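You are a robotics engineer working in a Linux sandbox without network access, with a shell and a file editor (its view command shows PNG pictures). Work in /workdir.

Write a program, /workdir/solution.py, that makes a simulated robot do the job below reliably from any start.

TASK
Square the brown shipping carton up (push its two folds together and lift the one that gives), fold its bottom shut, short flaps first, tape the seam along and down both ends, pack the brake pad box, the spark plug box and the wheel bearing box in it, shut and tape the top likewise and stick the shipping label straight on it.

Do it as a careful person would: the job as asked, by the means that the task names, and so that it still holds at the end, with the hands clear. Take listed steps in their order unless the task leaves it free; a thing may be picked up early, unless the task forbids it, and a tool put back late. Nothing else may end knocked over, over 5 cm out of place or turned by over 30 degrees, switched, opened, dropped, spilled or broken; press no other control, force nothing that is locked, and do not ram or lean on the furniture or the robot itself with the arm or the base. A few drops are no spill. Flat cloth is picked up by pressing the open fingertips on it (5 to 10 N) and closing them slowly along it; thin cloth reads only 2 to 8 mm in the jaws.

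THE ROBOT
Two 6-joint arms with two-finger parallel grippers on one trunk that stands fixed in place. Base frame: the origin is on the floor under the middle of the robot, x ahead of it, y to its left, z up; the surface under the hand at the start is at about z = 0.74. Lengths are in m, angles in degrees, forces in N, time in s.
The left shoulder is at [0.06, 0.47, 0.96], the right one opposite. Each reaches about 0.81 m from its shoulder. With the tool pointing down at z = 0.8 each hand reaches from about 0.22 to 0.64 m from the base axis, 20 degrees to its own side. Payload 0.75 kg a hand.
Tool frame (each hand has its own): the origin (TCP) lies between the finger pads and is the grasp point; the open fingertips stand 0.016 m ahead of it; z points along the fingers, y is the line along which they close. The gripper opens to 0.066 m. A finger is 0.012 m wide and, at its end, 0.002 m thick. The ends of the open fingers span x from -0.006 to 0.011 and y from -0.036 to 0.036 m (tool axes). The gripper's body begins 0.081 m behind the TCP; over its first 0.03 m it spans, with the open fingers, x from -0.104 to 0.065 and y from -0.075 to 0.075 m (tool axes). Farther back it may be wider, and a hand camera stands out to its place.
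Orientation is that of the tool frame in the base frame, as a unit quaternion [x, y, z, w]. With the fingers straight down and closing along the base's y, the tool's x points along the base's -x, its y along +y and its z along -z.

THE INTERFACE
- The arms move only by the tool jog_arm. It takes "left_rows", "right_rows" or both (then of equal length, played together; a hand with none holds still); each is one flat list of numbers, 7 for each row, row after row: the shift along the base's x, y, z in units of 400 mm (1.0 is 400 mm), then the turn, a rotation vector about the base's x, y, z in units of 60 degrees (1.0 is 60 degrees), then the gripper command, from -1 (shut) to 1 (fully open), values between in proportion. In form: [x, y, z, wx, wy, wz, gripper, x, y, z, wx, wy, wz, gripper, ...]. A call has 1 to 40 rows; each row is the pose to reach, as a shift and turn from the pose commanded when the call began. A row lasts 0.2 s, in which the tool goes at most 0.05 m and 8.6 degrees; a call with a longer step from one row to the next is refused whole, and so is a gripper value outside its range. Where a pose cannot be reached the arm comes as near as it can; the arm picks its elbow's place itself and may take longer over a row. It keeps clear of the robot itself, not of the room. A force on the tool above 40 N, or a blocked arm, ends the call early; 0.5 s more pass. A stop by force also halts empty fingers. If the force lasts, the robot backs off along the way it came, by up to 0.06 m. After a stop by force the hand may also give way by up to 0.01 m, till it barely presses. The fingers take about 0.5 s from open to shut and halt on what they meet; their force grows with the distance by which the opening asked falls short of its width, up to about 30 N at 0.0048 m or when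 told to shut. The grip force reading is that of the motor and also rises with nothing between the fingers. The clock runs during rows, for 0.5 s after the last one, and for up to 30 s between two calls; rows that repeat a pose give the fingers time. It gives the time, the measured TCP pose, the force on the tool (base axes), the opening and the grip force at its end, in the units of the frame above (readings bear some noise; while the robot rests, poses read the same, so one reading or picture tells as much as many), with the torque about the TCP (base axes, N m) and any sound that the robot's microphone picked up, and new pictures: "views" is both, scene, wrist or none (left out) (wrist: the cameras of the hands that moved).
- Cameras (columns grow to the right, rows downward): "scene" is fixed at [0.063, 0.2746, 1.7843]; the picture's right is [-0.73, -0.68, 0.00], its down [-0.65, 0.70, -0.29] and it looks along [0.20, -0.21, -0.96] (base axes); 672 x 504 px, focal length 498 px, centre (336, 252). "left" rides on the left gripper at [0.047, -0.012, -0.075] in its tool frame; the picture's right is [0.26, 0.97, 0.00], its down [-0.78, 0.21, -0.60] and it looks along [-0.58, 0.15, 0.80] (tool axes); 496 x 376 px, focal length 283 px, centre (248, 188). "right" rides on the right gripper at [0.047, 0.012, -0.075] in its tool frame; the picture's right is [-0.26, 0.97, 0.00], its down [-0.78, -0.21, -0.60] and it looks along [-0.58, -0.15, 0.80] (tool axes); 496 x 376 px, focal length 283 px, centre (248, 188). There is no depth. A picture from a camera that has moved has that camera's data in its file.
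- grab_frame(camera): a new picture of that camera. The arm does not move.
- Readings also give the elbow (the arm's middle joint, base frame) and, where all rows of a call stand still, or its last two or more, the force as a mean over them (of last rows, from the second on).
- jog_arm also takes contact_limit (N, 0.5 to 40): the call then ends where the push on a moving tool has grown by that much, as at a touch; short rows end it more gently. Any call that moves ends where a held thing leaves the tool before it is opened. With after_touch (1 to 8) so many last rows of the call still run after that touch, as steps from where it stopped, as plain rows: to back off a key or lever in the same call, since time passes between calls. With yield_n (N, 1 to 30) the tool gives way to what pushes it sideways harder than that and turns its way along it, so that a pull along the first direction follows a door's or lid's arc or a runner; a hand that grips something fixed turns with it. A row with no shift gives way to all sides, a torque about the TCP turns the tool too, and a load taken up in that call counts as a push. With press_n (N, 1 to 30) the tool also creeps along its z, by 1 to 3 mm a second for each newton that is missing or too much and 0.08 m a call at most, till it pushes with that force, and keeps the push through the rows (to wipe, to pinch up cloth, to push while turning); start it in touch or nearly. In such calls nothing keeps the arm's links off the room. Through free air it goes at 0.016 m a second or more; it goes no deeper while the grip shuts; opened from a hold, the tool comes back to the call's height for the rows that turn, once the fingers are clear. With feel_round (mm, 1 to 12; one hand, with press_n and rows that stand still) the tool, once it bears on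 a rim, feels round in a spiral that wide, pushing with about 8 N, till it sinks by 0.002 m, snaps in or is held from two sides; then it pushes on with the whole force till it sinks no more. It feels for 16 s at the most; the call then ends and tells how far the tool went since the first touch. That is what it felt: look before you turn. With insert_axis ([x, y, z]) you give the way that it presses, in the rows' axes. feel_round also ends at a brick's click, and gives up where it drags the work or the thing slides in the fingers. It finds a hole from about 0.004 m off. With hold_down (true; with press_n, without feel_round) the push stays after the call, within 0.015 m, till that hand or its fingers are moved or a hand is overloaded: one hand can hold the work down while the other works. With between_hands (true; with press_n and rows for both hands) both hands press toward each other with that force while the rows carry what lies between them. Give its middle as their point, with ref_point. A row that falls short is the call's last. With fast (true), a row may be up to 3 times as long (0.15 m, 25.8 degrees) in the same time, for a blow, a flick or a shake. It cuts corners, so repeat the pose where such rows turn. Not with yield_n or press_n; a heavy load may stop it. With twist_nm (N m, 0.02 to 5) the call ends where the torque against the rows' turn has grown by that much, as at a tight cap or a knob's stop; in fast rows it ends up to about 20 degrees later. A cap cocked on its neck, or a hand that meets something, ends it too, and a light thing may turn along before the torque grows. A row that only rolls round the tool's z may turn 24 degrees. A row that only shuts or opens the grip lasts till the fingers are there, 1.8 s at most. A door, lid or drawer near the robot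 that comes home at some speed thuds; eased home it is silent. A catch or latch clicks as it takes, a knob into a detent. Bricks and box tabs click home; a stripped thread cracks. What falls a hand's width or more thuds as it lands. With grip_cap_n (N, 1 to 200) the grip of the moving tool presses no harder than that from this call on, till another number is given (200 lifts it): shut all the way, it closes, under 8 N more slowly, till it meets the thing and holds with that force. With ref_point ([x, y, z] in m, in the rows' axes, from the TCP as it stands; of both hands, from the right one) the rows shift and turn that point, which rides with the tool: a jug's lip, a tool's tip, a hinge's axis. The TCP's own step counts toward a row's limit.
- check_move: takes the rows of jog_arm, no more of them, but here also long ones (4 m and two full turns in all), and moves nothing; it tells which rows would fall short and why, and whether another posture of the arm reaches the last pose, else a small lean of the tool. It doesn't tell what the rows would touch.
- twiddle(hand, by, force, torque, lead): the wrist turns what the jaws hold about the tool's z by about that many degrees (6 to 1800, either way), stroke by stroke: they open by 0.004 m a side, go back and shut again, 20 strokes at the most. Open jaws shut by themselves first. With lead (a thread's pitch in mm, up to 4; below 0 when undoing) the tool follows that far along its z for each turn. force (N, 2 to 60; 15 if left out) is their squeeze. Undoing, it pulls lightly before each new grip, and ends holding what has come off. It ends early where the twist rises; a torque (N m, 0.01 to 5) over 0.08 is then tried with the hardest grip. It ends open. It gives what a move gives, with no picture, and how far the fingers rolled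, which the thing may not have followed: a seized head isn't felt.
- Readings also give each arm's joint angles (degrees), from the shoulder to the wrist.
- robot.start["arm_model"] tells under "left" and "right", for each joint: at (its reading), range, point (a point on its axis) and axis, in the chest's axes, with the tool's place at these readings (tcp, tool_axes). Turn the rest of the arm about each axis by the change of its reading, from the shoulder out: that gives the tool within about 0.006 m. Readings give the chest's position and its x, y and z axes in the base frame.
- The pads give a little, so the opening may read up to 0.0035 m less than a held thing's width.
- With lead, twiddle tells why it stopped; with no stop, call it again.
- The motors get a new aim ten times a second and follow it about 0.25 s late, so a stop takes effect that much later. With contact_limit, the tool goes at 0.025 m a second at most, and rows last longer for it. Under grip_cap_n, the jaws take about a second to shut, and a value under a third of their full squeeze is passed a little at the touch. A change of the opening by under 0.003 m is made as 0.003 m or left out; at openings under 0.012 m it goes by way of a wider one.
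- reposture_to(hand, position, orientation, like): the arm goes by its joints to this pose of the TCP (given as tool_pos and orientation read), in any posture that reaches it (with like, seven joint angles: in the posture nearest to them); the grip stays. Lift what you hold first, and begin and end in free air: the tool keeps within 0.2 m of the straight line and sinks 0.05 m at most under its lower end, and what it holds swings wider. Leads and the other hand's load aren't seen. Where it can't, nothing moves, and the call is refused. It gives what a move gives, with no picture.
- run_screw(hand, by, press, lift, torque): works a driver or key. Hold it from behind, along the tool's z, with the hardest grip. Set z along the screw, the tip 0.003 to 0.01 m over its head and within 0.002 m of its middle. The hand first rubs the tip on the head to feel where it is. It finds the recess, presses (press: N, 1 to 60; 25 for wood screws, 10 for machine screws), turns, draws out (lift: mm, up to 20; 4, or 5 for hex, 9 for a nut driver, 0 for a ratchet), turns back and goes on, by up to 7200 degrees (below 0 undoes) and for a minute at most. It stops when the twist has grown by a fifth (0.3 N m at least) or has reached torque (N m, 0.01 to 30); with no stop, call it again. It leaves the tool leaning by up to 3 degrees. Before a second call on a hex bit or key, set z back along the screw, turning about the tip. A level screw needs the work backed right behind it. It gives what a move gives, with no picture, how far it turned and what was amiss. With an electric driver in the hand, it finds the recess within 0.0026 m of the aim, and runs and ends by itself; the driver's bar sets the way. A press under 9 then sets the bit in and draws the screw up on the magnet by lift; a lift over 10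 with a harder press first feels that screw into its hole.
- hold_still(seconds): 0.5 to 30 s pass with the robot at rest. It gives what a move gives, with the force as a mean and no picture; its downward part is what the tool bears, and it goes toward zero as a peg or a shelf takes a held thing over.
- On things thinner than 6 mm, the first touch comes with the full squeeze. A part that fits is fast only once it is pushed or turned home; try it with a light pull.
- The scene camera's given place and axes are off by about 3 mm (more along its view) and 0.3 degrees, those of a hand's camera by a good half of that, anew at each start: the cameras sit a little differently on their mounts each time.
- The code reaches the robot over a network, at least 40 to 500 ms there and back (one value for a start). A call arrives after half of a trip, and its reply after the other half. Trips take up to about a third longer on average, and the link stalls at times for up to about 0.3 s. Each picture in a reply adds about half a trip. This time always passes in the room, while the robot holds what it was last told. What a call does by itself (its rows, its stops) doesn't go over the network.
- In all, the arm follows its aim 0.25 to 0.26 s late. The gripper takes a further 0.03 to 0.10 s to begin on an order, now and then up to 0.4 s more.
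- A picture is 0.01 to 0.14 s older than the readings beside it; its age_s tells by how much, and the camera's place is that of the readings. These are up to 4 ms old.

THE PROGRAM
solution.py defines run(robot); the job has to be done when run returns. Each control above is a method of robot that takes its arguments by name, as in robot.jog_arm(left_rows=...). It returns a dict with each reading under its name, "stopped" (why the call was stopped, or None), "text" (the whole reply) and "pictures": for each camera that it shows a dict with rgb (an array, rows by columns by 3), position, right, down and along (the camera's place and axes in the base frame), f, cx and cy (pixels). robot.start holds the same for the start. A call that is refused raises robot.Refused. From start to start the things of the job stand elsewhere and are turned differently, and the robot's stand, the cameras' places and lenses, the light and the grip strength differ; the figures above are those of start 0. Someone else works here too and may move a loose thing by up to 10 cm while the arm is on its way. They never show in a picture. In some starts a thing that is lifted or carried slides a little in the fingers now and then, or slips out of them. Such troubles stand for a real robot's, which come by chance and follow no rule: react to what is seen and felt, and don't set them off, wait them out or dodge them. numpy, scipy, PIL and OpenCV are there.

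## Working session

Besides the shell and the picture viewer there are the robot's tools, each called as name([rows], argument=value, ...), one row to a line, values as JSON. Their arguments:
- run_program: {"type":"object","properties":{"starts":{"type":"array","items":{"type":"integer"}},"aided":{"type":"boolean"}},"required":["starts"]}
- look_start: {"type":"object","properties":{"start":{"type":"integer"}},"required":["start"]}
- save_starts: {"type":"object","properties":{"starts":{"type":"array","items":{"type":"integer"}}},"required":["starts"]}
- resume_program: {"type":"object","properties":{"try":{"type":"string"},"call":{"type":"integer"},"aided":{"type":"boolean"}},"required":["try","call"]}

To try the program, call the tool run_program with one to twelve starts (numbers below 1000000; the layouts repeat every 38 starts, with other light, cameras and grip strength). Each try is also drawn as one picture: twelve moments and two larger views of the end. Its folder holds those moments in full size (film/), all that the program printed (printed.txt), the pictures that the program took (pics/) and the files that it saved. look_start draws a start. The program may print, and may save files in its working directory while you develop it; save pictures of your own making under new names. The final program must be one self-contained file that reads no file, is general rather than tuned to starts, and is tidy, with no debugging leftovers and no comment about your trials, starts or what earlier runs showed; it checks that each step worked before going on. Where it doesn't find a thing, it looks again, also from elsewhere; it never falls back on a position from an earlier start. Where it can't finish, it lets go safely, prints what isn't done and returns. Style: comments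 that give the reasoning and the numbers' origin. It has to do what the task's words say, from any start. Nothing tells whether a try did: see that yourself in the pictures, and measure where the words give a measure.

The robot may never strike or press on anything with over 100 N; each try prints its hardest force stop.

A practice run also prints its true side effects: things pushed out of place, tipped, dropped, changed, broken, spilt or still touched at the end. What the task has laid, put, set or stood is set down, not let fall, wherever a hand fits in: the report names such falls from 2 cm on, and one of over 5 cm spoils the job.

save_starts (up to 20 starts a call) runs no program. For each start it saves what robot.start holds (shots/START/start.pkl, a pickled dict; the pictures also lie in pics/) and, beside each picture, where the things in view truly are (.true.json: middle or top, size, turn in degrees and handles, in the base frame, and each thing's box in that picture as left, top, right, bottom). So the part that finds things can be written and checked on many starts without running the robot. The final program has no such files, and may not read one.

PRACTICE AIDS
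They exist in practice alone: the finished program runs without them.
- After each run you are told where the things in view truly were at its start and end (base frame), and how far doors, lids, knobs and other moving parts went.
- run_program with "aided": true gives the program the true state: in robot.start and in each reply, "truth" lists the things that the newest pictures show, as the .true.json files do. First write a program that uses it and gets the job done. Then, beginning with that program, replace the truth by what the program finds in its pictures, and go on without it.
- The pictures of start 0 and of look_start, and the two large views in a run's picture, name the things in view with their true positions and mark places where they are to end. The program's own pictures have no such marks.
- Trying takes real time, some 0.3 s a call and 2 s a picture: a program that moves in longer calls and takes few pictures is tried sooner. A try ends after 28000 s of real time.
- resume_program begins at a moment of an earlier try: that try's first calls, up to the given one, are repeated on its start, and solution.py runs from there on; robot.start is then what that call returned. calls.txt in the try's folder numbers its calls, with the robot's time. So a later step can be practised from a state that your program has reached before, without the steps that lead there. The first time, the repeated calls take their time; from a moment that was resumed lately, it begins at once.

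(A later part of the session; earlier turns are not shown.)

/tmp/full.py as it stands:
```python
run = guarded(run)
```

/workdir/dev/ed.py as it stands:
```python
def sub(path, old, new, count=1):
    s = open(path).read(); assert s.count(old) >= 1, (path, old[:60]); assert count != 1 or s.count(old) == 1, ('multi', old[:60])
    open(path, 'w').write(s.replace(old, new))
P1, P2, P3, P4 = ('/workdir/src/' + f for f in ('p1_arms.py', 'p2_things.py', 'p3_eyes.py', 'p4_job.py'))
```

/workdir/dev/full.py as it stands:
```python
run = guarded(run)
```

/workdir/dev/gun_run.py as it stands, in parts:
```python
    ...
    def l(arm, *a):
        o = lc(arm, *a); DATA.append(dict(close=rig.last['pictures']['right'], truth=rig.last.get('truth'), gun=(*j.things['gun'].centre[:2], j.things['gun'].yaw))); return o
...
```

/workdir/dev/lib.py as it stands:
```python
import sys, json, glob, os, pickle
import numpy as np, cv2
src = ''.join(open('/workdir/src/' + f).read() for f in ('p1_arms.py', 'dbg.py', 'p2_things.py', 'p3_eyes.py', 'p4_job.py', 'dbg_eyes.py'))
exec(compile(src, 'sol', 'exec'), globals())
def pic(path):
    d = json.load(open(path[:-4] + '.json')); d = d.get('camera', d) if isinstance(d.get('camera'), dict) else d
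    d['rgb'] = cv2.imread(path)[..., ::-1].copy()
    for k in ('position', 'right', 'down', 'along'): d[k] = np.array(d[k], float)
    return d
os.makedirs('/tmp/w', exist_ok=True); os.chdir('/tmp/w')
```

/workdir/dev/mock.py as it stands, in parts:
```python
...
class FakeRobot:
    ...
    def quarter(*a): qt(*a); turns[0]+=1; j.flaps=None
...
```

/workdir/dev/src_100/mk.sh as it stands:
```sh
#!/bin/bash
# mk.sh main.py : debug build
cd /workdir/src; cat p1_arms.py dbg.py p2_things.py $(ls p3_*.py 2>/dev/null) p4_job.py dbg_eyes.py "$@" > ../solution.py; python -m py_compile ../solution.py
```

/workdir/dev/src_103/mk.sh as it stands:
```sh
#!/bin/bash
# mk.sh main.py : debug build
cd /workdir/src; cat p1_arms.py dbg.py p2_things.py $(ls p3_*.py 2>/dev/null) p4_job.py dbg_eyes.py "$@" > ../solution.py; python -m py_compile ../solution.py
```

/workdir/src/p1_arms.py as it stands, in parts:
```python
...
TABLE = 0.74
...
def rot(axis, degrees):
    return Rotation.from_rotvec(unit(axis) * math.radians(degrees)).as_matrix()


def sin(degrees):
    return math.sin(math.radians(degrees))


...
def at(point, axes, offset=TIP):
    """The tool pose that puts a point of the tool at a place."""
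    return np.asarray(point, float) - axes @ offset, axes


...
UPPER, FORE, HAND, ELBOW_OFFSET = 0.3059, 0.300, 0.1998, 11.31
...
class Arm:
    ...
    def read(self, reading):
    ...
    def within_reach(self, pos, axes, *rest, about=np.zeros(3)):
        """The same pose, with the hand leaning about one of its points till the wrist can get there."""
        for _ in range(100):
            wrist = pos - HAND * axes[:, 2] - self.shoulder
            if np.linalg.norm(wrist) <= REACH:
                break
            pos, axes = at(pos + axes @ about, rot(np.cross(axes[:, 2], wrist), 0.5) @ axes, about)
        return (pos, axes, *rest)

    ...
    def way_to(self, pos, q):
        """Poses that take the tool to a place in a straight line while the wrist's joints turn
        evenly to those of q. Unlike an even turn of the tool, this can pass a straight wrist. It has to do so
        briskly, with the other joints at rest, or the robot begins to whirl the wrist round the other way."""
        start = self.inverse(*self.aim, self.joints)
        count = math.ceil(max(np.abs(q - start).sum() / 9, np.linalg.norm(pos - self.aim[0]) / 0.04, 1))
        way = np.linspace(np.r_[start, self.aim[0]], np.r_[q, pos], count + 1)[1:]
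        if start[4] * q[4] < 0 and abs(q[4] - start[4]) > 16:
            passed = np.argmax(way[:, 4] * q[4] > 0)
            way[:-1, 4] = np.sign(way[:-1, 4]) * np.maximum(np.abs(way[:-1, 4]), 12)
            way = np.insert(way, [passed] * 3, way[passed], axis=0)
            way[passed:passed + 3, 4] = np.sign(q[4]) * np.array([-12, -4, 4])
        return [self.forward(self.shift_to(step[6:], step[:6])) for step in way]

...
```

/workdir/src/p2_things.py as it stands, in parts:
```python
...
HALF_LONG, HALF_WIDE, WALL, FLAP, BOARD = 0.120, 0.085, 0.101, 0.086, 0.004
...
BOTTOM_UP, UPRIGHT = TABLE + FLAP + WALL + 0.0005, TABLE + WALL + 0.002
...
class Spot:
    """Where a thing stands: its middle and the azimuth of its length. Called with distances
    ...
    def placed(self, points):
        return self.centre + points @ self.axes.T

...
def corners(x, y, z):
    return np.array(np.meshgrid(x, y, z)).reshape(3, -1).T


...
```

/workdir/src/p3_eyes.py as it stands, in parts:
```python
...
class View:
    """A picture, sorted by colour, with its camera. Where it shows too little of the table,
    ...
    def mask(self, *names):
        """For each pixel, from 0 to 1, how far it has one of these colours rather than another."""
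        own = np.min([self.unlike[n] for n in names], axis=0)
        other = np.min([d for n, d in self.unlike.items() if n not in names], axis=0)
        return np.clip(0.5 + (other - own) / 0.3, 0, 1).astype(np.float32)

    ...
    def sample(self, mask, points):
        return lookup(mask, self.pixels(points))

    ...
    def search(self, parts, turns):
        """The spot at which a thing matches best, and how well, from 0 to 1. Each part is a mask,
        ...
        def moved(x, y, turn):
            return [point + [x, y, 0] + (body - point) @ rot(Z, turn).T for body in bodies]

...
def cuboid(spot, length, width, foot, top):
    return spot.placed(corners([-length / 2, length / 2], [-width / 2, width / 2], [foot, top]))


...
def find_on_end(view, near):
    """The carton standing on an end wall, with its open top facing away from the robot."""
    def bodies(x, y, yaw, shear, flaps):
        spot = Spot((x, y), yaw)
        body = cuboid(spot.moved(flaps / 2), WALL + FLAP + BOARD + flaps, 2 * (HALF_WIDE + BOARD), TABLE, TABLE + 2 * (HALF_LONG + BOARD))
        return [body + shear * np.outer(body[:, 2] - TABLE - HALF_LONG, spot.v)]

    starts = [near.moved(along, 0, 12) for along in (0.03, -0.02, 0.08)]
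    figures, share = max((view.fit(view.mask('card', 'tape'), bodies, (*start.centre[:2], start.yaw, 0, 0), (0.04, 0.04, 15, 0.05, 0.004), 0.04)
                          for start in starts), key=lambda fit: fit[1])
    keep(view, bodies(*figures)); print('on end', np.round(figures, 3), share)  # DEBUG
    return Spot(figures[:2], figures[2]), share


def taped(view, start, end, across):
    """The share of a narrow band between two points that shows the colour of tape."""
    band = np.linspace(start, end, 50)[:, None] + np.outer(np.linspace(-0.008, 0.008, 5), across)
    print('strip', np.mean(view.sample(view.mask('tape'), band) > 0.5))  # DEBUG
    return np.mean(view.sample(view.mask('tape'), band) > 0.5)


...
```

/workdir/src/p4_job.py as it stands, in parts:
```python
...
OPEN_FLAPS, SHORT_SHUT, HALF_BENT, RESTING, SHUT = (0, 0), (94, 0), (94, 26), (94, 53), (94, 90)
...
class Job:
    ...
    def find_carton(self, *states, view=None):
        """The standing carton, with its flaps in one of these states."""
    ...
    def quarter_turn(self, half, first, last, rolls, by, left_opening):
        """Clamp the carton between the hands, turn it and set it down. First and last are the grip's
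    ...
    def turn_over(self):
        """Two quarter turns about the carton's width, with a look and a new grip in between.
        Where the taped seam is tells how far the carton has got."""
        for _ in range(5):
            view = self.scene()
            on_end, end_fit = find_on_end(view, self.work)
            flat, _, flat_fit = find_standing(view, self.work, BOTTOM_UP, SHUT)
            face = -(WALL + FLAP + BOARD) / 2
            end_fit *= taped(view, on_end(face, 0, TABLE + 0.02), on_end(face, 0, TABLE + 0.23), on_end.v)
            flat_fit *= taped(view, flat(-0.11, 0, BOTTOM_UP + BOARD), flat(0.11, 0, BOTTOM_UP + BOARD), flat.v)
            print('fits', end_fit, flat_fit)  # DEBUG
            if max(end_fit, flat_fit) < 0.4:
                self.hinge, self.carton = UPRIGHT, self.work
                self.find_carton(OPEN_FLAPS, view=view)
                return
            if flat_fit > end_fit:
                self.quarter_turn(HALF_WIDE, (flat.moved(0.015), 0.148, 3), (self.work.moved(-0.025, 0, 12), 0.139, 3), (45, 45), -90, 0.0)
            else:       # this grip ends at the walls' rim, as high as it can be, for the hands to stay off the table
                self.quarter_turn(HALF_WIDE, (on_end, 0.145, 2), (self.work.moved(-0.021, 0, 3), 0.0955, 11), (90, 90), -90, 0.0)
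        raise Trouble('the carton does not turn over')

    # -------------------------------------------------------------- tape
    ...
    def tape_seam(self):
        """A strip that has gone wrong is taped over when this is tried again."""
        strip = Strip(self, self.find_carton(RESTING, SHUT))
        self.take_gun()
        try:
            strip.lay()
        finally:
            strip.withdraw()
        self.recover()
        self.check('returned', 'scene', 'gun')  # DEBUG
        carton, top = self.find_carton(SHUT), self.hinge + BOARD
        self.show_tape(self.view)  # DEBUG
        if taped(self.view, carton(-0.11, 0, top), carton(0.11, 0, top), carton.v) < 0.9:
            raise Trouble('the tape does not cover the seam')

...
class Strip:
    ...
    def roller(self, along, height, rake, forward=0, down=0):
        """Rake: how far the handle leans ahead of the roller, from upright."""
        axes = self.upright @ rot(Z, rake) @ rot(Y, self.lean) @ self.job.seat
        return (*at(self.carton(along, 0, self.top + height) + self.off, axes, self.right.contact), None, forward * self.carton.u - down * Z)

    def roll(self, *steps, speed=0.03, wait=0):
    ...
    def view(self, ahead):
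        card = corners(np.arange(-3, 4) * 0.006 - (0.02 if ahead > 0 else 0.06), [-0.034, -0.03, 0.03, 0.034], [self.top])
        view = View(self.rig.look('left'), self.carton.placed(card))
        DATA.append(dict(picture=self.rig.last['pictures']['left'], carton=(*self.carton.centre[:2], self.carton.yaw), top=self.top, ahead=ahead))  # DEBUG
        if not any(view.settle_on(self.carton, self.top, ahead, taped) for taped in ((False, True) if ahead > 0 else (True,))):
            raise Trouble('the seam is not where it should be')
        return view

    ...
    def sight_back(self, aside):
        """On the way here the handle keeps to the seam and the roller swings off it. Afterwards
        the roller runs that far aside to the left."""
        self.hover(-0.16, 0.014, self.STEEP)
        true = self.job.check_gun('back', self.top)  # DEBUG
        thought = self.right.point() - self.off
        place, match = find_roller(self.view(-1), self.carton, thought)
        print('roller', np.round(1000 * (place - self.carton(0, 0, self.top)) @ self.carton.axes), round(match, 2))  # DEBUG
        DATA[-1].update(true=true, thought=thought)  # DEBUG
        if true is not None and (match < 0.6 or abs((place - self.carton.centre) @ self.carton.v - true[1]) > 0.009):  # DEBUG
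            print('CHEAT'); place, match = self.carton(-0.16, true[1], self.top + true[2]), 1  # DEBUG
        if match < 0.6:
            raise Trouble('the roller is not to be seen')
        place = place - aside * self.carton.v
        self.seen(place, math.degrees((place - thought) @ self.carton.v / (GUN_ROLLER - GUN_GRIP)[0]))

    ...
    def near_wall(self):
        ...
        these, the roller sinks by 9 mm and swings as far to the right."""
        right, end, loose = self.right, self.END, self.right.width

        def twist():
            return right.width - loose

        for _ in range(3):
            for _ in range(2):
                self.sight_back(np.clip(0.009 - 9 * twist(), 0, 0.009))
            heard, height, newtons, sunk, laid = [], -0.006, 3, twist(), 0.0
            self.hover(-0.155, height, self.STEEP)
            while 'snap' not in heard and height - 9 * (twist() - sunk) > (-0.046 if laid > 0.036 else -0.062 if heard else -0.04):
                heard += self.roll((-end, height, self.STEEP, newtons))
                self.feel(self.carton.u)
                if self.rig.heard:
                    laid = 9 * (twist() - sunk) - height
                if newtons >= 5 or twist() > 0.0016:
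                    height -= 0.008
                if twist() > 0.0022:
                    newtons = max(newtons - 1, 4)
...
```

```bash
cd /workdir; for f in runs/10[0-3]_start*/printed.txt; do awk '/===== turn the carton/,/===== set it/' $f | grep -E "^(on end|strip|SEE)" | sed -E 's/on end \[(.*)\] (....).*/\n  E[\1] \2/; s/strip (.{1,4}).*/s\1/; s/SEE carton \S+ (\S+).*/UP \1/' | tr -s ' ' | tr '\n' ' ' | sed "s|^|$(basename $(dirname $f)) |"; echo; done | grep E | cut -c1-260; python dev/at.py 103 20:743 -z 110
```

```text
100_start0 on end [ 0.335 0.01 -26.64 0.085 0.02 ] 0.6 s0.46 s1.0   E[ 0.396 0. -11.221 0.049 -0.005] 0.79 s1.0 s0.40   E[ 0.344 0.019 -19.326 0.065 0.021] 0.79 s0.27 s0.00 UP 0.92 
100_start1   E[ 0.341 0.006 -25.526 0.02 0.031] 0.63 s0.46 s1.0   E[ 0.398 0.006 -9.96 0.04 -0.006] 0.94 s0.95 s0.38   E[ 0.344 0.023 -18.914 0.063 0.032] 0.68 s0.20 s0.0 UP 0.98 
100_start4   E[ 0.34 -0.007 -22.906 0.095 0.027] 0.72 s0.43 s1.0   E[ 0.382 0.01 -1.188 0.052 -0.005] 0.79 s0.94 s0.33   E[ 0.326 0.023 -16.202 0.08 0.029] 0.78 s0.24 s0.0 UP 0.77 
101_start1   E[ 0.344 0.002 -24.579 0.026 0.03 ] 0.69 s0.48 s1.0   E[ 0.402 0.006 -10.348 0.036 -0.005] 0.97 s0.97 s0.38   E[ 0.344 0.022 -19.306 0.061 0.032] 0.69 s0.22 s0.0 UP 0.97 
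101_start13   E[ 0.342 0.017 -25.207 0.013 0.011] 0.68 s0.50 s1.0   E[ 0.389 -0.003 -17.714 0.046 -0.008] 0.85 s0.68 s0.32   E[ 0.332 0.022 -26.076 0.064 0.016] 0.67 s0.22 s0.02 UP 0.93 
101_start2   E[ 0.335 0.026 -23.493 -0.013 0.034] 0.62 s0.50 s1.0   E[ 0.358 0.011 -3.206 0.001 -0.004] 0.99 s0.92 s0.36   E[ 0.3 0.015 -13.777 -0.016 0.039] 0.65 s0.10 s0.14 UP 0.88 
101_start35   E[ 0.341 0.008 -28.651 0.034 0.025] 0.64 s0.48 s1.0   E[ 0.394 -0.004 -19.248 0.043 -0.006] 0.98 s1.0 s0.42   E[ 0.339 0.014 -27.387 -0.008 0.025] 0.64 s0.26 s0.00 UP 0.89 
101_start6   E[ 0.355 -0.014 -28.378 -0.066 0.036] 0.90 s0.47 s1.0 on end [ 0.39 0.01 -6.819 0.03 -0.004] 1.0 s0.90 s0.36   E[ 0.331 0.012 -19.261 -0.076 0.037] 0.93 s0.0 s0.0 UP 0.98 
103_start1   E[ 0.338 -0.004 -22.556 0.036 0.031] 0.70 s0.44 s1.0   E[ 0.386 0.004 -9.29 0.04 -0.005] 0.98 s0.94 s0.38   E[ 0.33 0.02 -17.765 0.042 0.033] 0.69 s0.21 s0.0 UP 0.89 
103_start10   E[ 0.343 -0.004 -22.66 -0.041 0.019] 0.87 s0.48 s1.0   E[ 0.384 0.003 -9.35 0.033 -0.007] 0.94 s1.0 s0.44   E[ 0.326 0.014 -17.945 -0.012 0.021] 0.73 s0.20 s0.0 UP 0.98 
103_start11   E[ 0.341 -0.012 -26.445 0.03 0.03 ] 0.57 s0.40 s1.0 on end [ 0.386 -0.001 -10.137 0.032 -0.005] 1.0 s0.99 s0.44   E[ 0.33 0.016 -19.251 -0.004 0.033] 0.68 s0.22 s0.0 UP 0.98 
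103_start15   E[ 0.329 -0.011 -22.382 -0.014 0.031] 0.71 s0.45 s1.0   E[ 0.387 -0.001 -9.279 0.037 -0.004] 0.98 s1.0 s0.44   E[ 0.327 0.01 -17.911 0.003 0.03 ] 0.71 s0.23 s0.0 UP 0.95 
103_start2   E[ 0.336 -0.012 -22.032 0.034 0.034] 0.54 s0.58 s1.0   E[ 0.385 0.003 -8.555 0.042 -0.005] 0.98 s0.88 s0.39   E[ 0.319 0.003 -17.634 0.047 0.041] 0.60 s0.0 s0.15 UP 0.82 
103_start20   E[ 0.34 -0.012 -25.502 -0.127 0.039] 0.83 s0.31 s1.0   E[ 0.385 0.005 -9.269 0.018 -0.005] 0.98 s0.11 s0.0 UP 0.66 
103_start24   E[ 0.333 0.007 -22.843 -0.049 0.023] 0.67 s0.46 s1.0   E[ 0.384 0.006 -6.829 0.034 -0.006] 0.98 s1.0 s0.44 on end [ 0.326 0.016 -17.472 0.017 0.025] 0.7 s0.21 s0.0 UP 0.98 
103_start3   E[ 0.331 0.004 -26.8 0.002 0.035] 0.72 s0.44 s1.0   E[ 0.387 0.006 -7.636 0.035 -0.006] 0.98 s1.0 s0.44   E[ 0.327 0.014 -16.963 -0.002 0.035] 0.69 s0.25 s0.0 UP 0.95 
103_start5   E[ 0.343 -0.001 -25.239 0.023 0.022] 0.70 s0.48 s1.0 on end [ 0.389 0.001 -10.246 0.039 -0.005] 1.0 s0.97 s0.43   E[ 0.332 0.014 -18.394 0.02 0.023] 0.71 s0.22 s0.0 UP 0.98 
103_start8   E[ 0.335 0.006 -23.959 0.012 0.021] 0.55 s0.5 s1.0   E[ 0.393 0.003 -8.904 0.043 -0.006] 0.98 s0.98 s0.42   E[ 0.332 0.013 -17.899 -0.013 0.025] 0.53 s0.30 s0.01 UP 0.81 
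103_start9   E[ 0.33 0.009 -25.804 0.106 0.027] 0.72 s0.44 s1.0   E[ 0.375 0.002 -8.414 0.05 -0.004] 0.89 s1.0 s0.33   E[ 0.319 0.024 -18.221 0.116 0.031] 0.82 s0.28 s0.0 UP 0.87 
```

View /tmp/m.png

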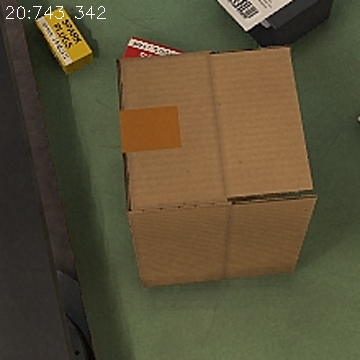

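```bash
cd /workdir; cat > /tmp/t4.py <<'E'
exec(open('/workdir/dev/lib.py').read())
import io, contextlib
from multiprocessing import Pool
def one(d):
    txt=open(d+'/printed.txt').read()
    m=re.search(r'===== turn the carton over (\S+)(.*?)===== set it straight (\S+)',txt,re.S)
    if not m: return ''
    t0,t1=float(m.group(1)),float(m.group(3)); e=re.search(r'errors \[.*?\] \[(.*?)\]',txt); sh=np.r_[np.array(e.group(1).split(),float)/1000,0] if e else np.zeros(3)
    L=[l.split() for l in open(d+'/calls.txt') if 'grab_frame' in l]; P=sorted((p for p in glob.glob(d+'/pics/*.png') if '/000_' not in p),key=lambda p:int(p.split('/')[-1].split('_')[0]))
    if len(P)!=len(L): return d+' n/a'
    idx=[i for i,l in enumerate(L) if t0-3<=float(l[1])<=t1+8]
    q=[float(x) for x in re.findall(r'-- quarter.*\n  t (\S+)',m.group(2))]; c=[float(x) for x in re.findall(r'-- clamped.*\n  t (\S+)',m.group(2))]
    first=[i for i in idx if float(L[i][1])<c[0]-0.5][-2]
    use=[first]+[[i for i in idx if float(L[i][1])>t+4][0] for t in q]
    out=d.split('/')[-1]
    for i,f in zip(use,re.findall(r'on end \[(.*?)\]',m.group(2))):
        p=pic(P[i]); p['position']=p['position']+sh; v=View(p); f=list(map(float,f.split())); s=Spot(f[:2],f[2]); face=-(WALL+FLAP+BOARD)/2; top=TABLE+2*(HALF_LONG+BOARD)
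        with contextlib.redirect_stdout(io.StringIO()):
            out+='  %.2f/%.2f'%(taped(v,s(face+0.012,0,top),s(face+0.04,0,top),s.v),taped(v,s(face+0.09,0,top),s(face+0.16,0,top),s.v))
    return out
with Pool(8) as p: print('\n'.join(x for x in p.map(one,sorted(glob.glob('/workdir/runs/10[13]_start*'))) if x))
E
python /tmp/t4.py; nproc
```

```text
101_start1  1.00/1.00  1.00/0.00  0.00/0.00
101_start13  1.00/1.00  1.00/0.00  0.00/0.00
101_start2  1.00/1.00  1.00/0.00  0.53/0.00
101_start35  1.00/1.00  1.00/0.00  0.00/0.03
101_start6  1.00/1.00  1.00/0.00  0.00/0.00
103_start1  1.00/1.00  1.00/0.00  0.00/0.00
103_start10  1.00/1.00  1.00/0.00  0.00/0.00
103_start11  1.00/1.00  1.00/0.00  0.00/0.00
103_start15  1.00/1.00  1.00/0.00  0.01/0.00
103_start2  0.98/1.00  1.00/0.00  0.36/0.00
103_start20  1.00/1.00  1.00/0.00
103_start24  1.00/1.00  1.00/0.00  0.00/0.00
103_start3  1.00/1.00  1.00/0.00  0.00/0.00
103_start5  1.00/1.00  1.00/0.00  0.00/0.00
103_start8  1.00/1.00  1.00/0.00  0.03/0.00
103_start9  1.00/1.00  1.00/0.00  0.03/0.02
2
```

```bash
cd /workdir; cat > /tmp/e.py <<'E'
exec(open('/workdir/dev/ed.py').read())
sub(P4, '''            face = -(WALL + FLAP + BOARD) / 2
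            end_fit *= taped(view, on_end(face, 0, TABLE + 0.02), on_end(face, 0, TABLE + 0.23), on_end.v)
            flat_fit *= taped(view, flat(-0.11, 0, BOTTOM_UP + BOARD), flat(0.11, 0, BOTTOM_UP + BOARD), flat.v)
            print('fits', end_fit, flat_fit)  # DEBUG
            if max(end_fit, flat_fit) < 0.4:
                self.hinge, self.carton = UPRIGHT, self.work
                self.find_carton(OPEN_FLAPS, view=view)
                return
            if flat_fit > end_fit:
                self.quarter_turn(HALF_WIDE, (flat.moved(0.015), 0.148, 3), (self.work.moved(-0.025, 0, 12), 0.139, 3), (45, 45), -90, 0.0)
            else:       # this grip ends at the walls' rim, as high as it can be, for the hands to stay off the table
                self.quarter_turn(HALF_WIDE, (on_end, 0.145, 2), (self.work.moved(-0.021, 0, 3), 0.0955, 11), (90, 90), -90, 0.0)
''', '''            print('fits', end_fit, flat_fit)  # DEBUG
            if flat_fit > 0.5 and taped(view, flat, -0.11, 0.11, BOTTOM_UP + BOARD):
                self.quarter_turn(HALF_WIDE, (flat.moved(0.015), 0.148, 3), (self.work.moved(-0.025, 0, 12), 0.139, 3), (45, 45), -90, 0.0)
            elif end_fit > 0.5 and taped(view, on_end, -0.083, -0.055, TABLE + 2 * (HALF_LONG + BOARD)):
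                # This grip ends at the walls' rim, as high as it can be, for the hands to stay off the table.
                self.quarter_turn(HALF_WIDE, (on_end, 0.145, 2), (self.work.moved(-0.021, 0, 3), 0.0955, 11), (90, 90), -90, 0.0)
            else:
                self.hinge, self.carton = UPRIGHT, self.work
                self.find_carton(OPEN_FLAPS, view=view)
                return
''')
sub(P4, "        Where the taped seam is tells how far the carton has got.", "        What shows of the tape on top tells how far the carton has got: all of it, its end, or none.")
sub(P4, "        if taped(self.view, carton(-0.11, 0, top), carton(0.11, 0, top), carton.v) < 0.9:", "        if not taped(self.view, carton, -0.11, 0.11, top):")
sub(P3, '''def taped(view, start, end, across):
    """The share of a narrow band between two points that shows the colour of tape."""
    band = np.linspace(start, end, 50)[:, None] + np.outer(np.linspace(-0.008, 0.008, 5), across)
''', '''def taped(view, spot, start, end, height):
    """Whether tape shows along the middle of a thing's top, between these distances."""
    band = spot.placed(corners(np.linspace(start, end, 50), np.linspace(-0.008, 0.008, 5), [height]))
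''')
sub(P3, "    return np.mean(view.sample(view.mask('tape'), band) > 0.5)\n", "    return np.mean(view.sample(view.mask('tape'), band) > 0.5) > 0.85\n")
sub(P3, '''    """The carton standing on an end wall, with its open top facing away from the robot."""
    def bodies(x, y, yaw, shear, flaps):
        spot = Spot((x, y), yaw)
        body = cuboid(spot.moved(flaps / 2), WALL + FLAP + BOARD + flaps,''', '''    """The carton standing on an end wall, with its open top facing away from the robot.
    Standing otherwise, it would seem to be longer."""
    def bodies(x, y, yaw, shear, longer):
        spot = Spot((x, y), yaw)
        body = cuboid(spot.moved(longer / 2), WALL + FLAP + BOARD + longer,''')
sub(P3, "    return Spot(figures[:2], figures[2]), share\n", "    return Spot(figures[:2], figures[2]), share * (figures[4] < 0.01)\n")
E
python /tmp/e.py; python dev/s.py 103 2 3 8 9 10 11 15 24 | grep -E "^ [bt]T" | sed -E 's/.*(back\([^)]*\) rol \[[^]]*\] [0-9.]+) n/n/' 
```

```text
n3(13,-16,22.0)r n4(14,-16,22.0) n5(15,-16,22.0) n5(17,-21,22.2) n5(17,-28,22.2)r n5(16,-36,22.2) n5(16,-44,22.2)r n5(18,-53,22.4) k54 k46s laid42
n3(9,-11,21.8) n4(9,-12,21.8) n5(10,-15,22.0)r n5(10,-19,22.0) n5(10,-27,22.0)r n5(10,-35,22.2) n5(10,-43,22.2)r n5(9,-53,22.2) k54sr laid42
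n3(11,-14,21.8)r n4(12,-11,21.9) n5(12,-12,21.9) n5(13,-18,21.9) n5(14,-25,21.9) n5(15,-32,21.9)r n5(13,-44,21.9)r n5(13,-50,21.9) k54 k46s laid39 R(right hand out of )++
n3(13,-10,21.9)r n4(12,-9,21.9) n5(12,-8,21.9) n5(13,-15,21.9) n5(12,-24,22.0)r n5(13,-33,22.0) n5(12,-41,22.0)r n5(13,-47,22.0) k54 k46s laid40 R(right hand out of )++++
n3(12,-10,21.8)r n4(12,-6,21.8) n5(13,-6,21.8) n5(13,-15,21.8) n5(12,-24,22.2)r n5(13,-30,22.2) n5(13,-38,22.2) n5(13,-48,22.2)r n5(14,-56,22.2) k54 k46s laid50
n3(9,-14,21.8)r n4(9,-8,21.8) n5(5,-13,22.2) n5(7,-19,22.2) n5(6,-27,22.2)r n5(5,-36,22.2) n5(6,-44,22.2)r n5(3,-52,22.2) k54sr laid42
n3(11,-17,21.8) n4(12,-15,21.8) n5(13,-18,21.8)r n5(13,-21,21.8) n5(11,-28,21.8)r n5(12,-35,21.8) n5(12,-45,21.8)r n5(10,-53,21.8) k54 k46 k38s laid38
n3(4,-14,21.8)r n4(5,-10,21.8) n5(5,-10,21.8) n5(3,-16,21.8) n5(2,-26,21.8)r n5(0,-36,21.8) n5(0,-42,22.1)r n5(1,-49,22.1) k54sr laid41 R(right hand out of )
n3(10,-16,22.0) n4(12,-18,22.0) n5(12,-20,22.0)r n5(14,-22,22.0)r n5(12,-31,22.0) n5(14,-39,22.0) n5(14,-47,22.0)r n5(14,-56,22.0) k54 k46s laid41 R(right hand out of )
 tT R(stopped in row 4 r) [!stopped in row 4 (right hand): the held thing left the tool;] R(right hand out of )+++ [!a hand does not get to its place.] R(right hand out of )++++ R(right hand out of )+ [!a hand does not get to its place.] R(right hand out of )++++ R(right hand out of )++ [!a hand does not get to its place.] R(right hand out of )++
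n3(10,-19,21.6) n4(11,-18,21.6)r n5(11,-18,21.6) n5(11,-23,21.6)r n5(11,-30,22.0) n5(11,-38,22.0) n5(8,-47,22.0)r n5(11,-53,22.0) k54 k46s laid42 R(right hand out of )++ [!stopped in row 4 (right hand): the held thing left the tool;]
n3(6,-13,22.0) n4(6,-14,22.0) n5(7,-12,22.0)r n5(8,-20,22.0)r n5(7,-29,22.0) n5(6,-36,22.0) n5(7,-44,22.0)r n5(7,-52,22.0) k54sr laid38 R(right hand out of )
n3(13,-16,22.0) n4(11,-19,22.0) n5(13,-20,22.0)r n5(12,-24,22.0)r n5(11,-31,22.0) n5(13,-40,22.0) n5(12,-47,22.0)r n5(14,-57,22.0) k54 k46s laid38
n3(11,-11,21.6) n4(11,-11,21.6) n5(12,-11,21.6)r n5(11,-18,21.6) n5(11,-26,21.6)r n5(11,-35,22.0) n5(11,-43,22.0)r n5(10,-53,22.0) k54sr laid42
n3(10,-16,21.9) n4(9,-19,21.9)r n5(10,-19,21.9) n5(7,-26,22.2)r n5(6,-33,22.2) n5(8,-39,22.2) n5(7,-48,22.2)r n5(7,-57,22.2) k54 k46s laid41
n3(5,-13,21.9) n4(7,-9,21.9) n5(7,-12,21.9)r n5(9,-16,21.9) n5(7,-25,21.9)r n5(10,-35,21.9) n5(9,-42,21.9)r n5(11,-50,21.9) k54sr laid38
```

```bash
cd /workdir; grep -n -B12 -A6 "does not get" runs/104_start19/printed.txt | cut -c1-250; grep -h REMARK runs/104_start*/printed.txt | sed -E 's/.*row [0-9]+ \(row [0-9]+: //' | sed -E 's/short by ([0-9.]+) m and ([0-9.]+).*/\1 \2/' | sort | uniq -c | sort -rn | head -30
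```

```text
88-   q 429.9 [ -33  -17 -158] w21.7
89-   q 430.8 [ -33  -17 -159] w21.7
90-   q 431.8 [ -34  -18 -157] w21.7
91-== cycle 4
92-SEE gun (0.5821,-0.3157,25.0) 1.00  
93-close [-6. -0. -0.] [ 0.   0.  -0.2] 0.89
94-   q 476.1 [ -64  -10 -128] w21.7
95-   q 478.3 [ -66  -10 -126] w21.7
96-   q 489.4 [ 27  55 -32] w21.7
97-   q 491.1 [ 26  64 -35] w21.7
98-   q 492.2 [ 27  63 -35] w21.7
99-   q 493.4 [ 27  62 -36] w21.7
100:Trying to: a hand does not get to its place
101-   q 494.4 [ 27  62 -36] w21.7
102-REMARK 502.6 ['right hand out of reach, approached as far as the arm can: row 36 (row 36: joint 6 at its end (1 is at the shoulder); short by 0.009 m and 6.0 degrees)']
103-REMARK 503.5 ['right hand out of reach, approached as far as the arm can: row 1 (row 1: joint 6 at its end (1 is at the shoulder); short by 0.005 m and 4.0 degrees)']
104-   q 506.0 [ -34  -17 -157] w21.7
105-   q 506.0 [ -34  -17 -157] w21.7
106-   q 506.0 [ -34  -17 -157] w21.7
      3 the arm can't take that pose from this posture; 0.005 4.0
      2 the arm can't take that pose from this posture; 0.002 4.0
      2 the arm can't take that pose from this posture; 0.002 3.0
      2 the arm can't take that pose from this posture; 0.001 5.0
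      2 the arm can't take that pose from this posture; 0.001 4.0
      1 the arm can't take that pose from this posture; 0.008 3.0
      1 the arm can't take that pose from this posture; 0.007 8.0
      1 the arm can't take that pose from this posture; 0.006 2.0
      1 the arm can't take that pose from this posture; 0.004 2.0
      1 the arm can't take that pose from this posture; 0.003 2.0
      1 the arm can't take that pose from this posture; 0.003 1.0
      1 the arm can't take that pose from this posture; 0.001 3.0
      1 the arm can't take that pose from this posture; 0.0 5.0
      1 the arm can't take that pose from this posture; 0.0 4.0
      1 joint 6 at its end (1 is at the shoulder); 0.009 6.0
      1 joint 6 at its end (1 is at the shoulder); 0.008 7.0
      1 joint 6 at its end (1 is at the shoulder); 0.007 7.0
      1 joint 6 at its end (1 is at the shoulder); 0.006 4.0
      1 joint 6 at its end (1 is at the shoulder); 0.005 4.0
      1 joint 6 at its end (1 is at the shoulder); 0.004 1.0
      1 REMARK 593.6 ['heard: thud', 'stopped in row 4 (right hand): the held thing left the tool; the commanded pose is now the measured one']
      1 REMARK 148.8 ['stopped in row 6 (right hand): the held thing left the tool; the commanded pose is now the measured one']
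```

```bash
cd /workdir; cat > /tmp/e.py <<'E'
exec(open('/workdir/dev/ed.py').read())
sub(P1, "rot(np.cross(axes[:, 2], wrist), 0.5) @ axes, about)", "rot(np.cross(axes @ (about + HAND * Z), wrist), 0.5) @ axes, about)")
sub(P4, '''        return (*at(self.carton(along, 0, self.top + height) + self.off, axes, self.right.contact), None, forward * self.carton.u - down * Z)
''', '''        pose = at(self.carton(along, 0, self.top + height) + self.off, axes, self.right.contact)
        return self.right.within_reach(*pose, None, forward * self.carton.u - down * Z, about=self.right.contact)
''')
sub(P1, '''        count = math.ceil(max(np.abs(q - start).sum() / 9, np.linalg.norm(pos - self.aim[0]) / 0.04, 1))
        way = np.linspace(np.r_[start, self.aim[0]], np.r_[q, pos], count + 1)[1:]
''', '''        count = math.ceil(max(np.abs(q - start).sum() / 9, np.linalg.norm(pos - self.aim[0]) / 0.04, 1))
        # A load is eased into motion and out of it.
        shares = np.sin(np.linspace(0, np.pi / 2, 2 * count + 2)) ** 2 if self.load else np.linspace(0, 1, count + 1)
        way = np.r_[start, self.aim[0]] + np.outer(shares[1:], np.r_[q - start, pos - self.aim[0]])
''')
sub(P4, '''        if true is not None and (match < 0.6 or abs((place - self.carton.centre) @ self.carton.v - true[1]) > 0.009):  # DEBUG
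            print('CHEAT'); place, match = self.carton(-0.16, true[1], self.top + true[2]), 1  # DEBUG
''', '')
sub(P4, "np.clip(0.009 - 9 * twist(), 0, 0.009)", "np.clip(0.005 - 9 * twist(), 0, 0.005)")
sub(P4, "(-0.046 if laid > 0.036 else -0.062 if heard else -0.04)", "(-0.046 if laid > 0.028 else -0.058 if heard else -0.04)")
E
python /tmp/e.py; src/mk.sh /workdir/dev/full.py; cat dev/mockall.sh; python dev/mock.py 19 2>&1 | grep -vE "^(--|  t |SEE|=====|bared|strip|inside|close|grasp)" | cut -c1-200 | tail -30
```

```text
#!/bin/bash
cd /workdir; (python dev/mock.py $(seq 0 18) > /tmp/m0.txt 2>&1 & sleep 2; python dev/mock.py $(seq 19 37) > /tmp/m1.txt 2>&1; wait)
cat /tmp/m0.txt /tmp/m1.txt | sed -E "s/\| ([0-9]{2})[a-z' ]{6,14}\//| \1\//g; s/'//g; s/cost 0.0//" | cut -c1-${1:-200}
19 | 1166 | ['slide', 'cost 0.013'] | 01r:1@1.00 02r:18@1.06 03r:13@1.02 05r:12@1.24 05l:10@1.00 09l:10@0.98 10r:8@0.98 11r:8@0.98 13r:4@1.15 13l:4@0.94 14r:6@0.95 | 00he carton up/636 L near -0.002 s
```

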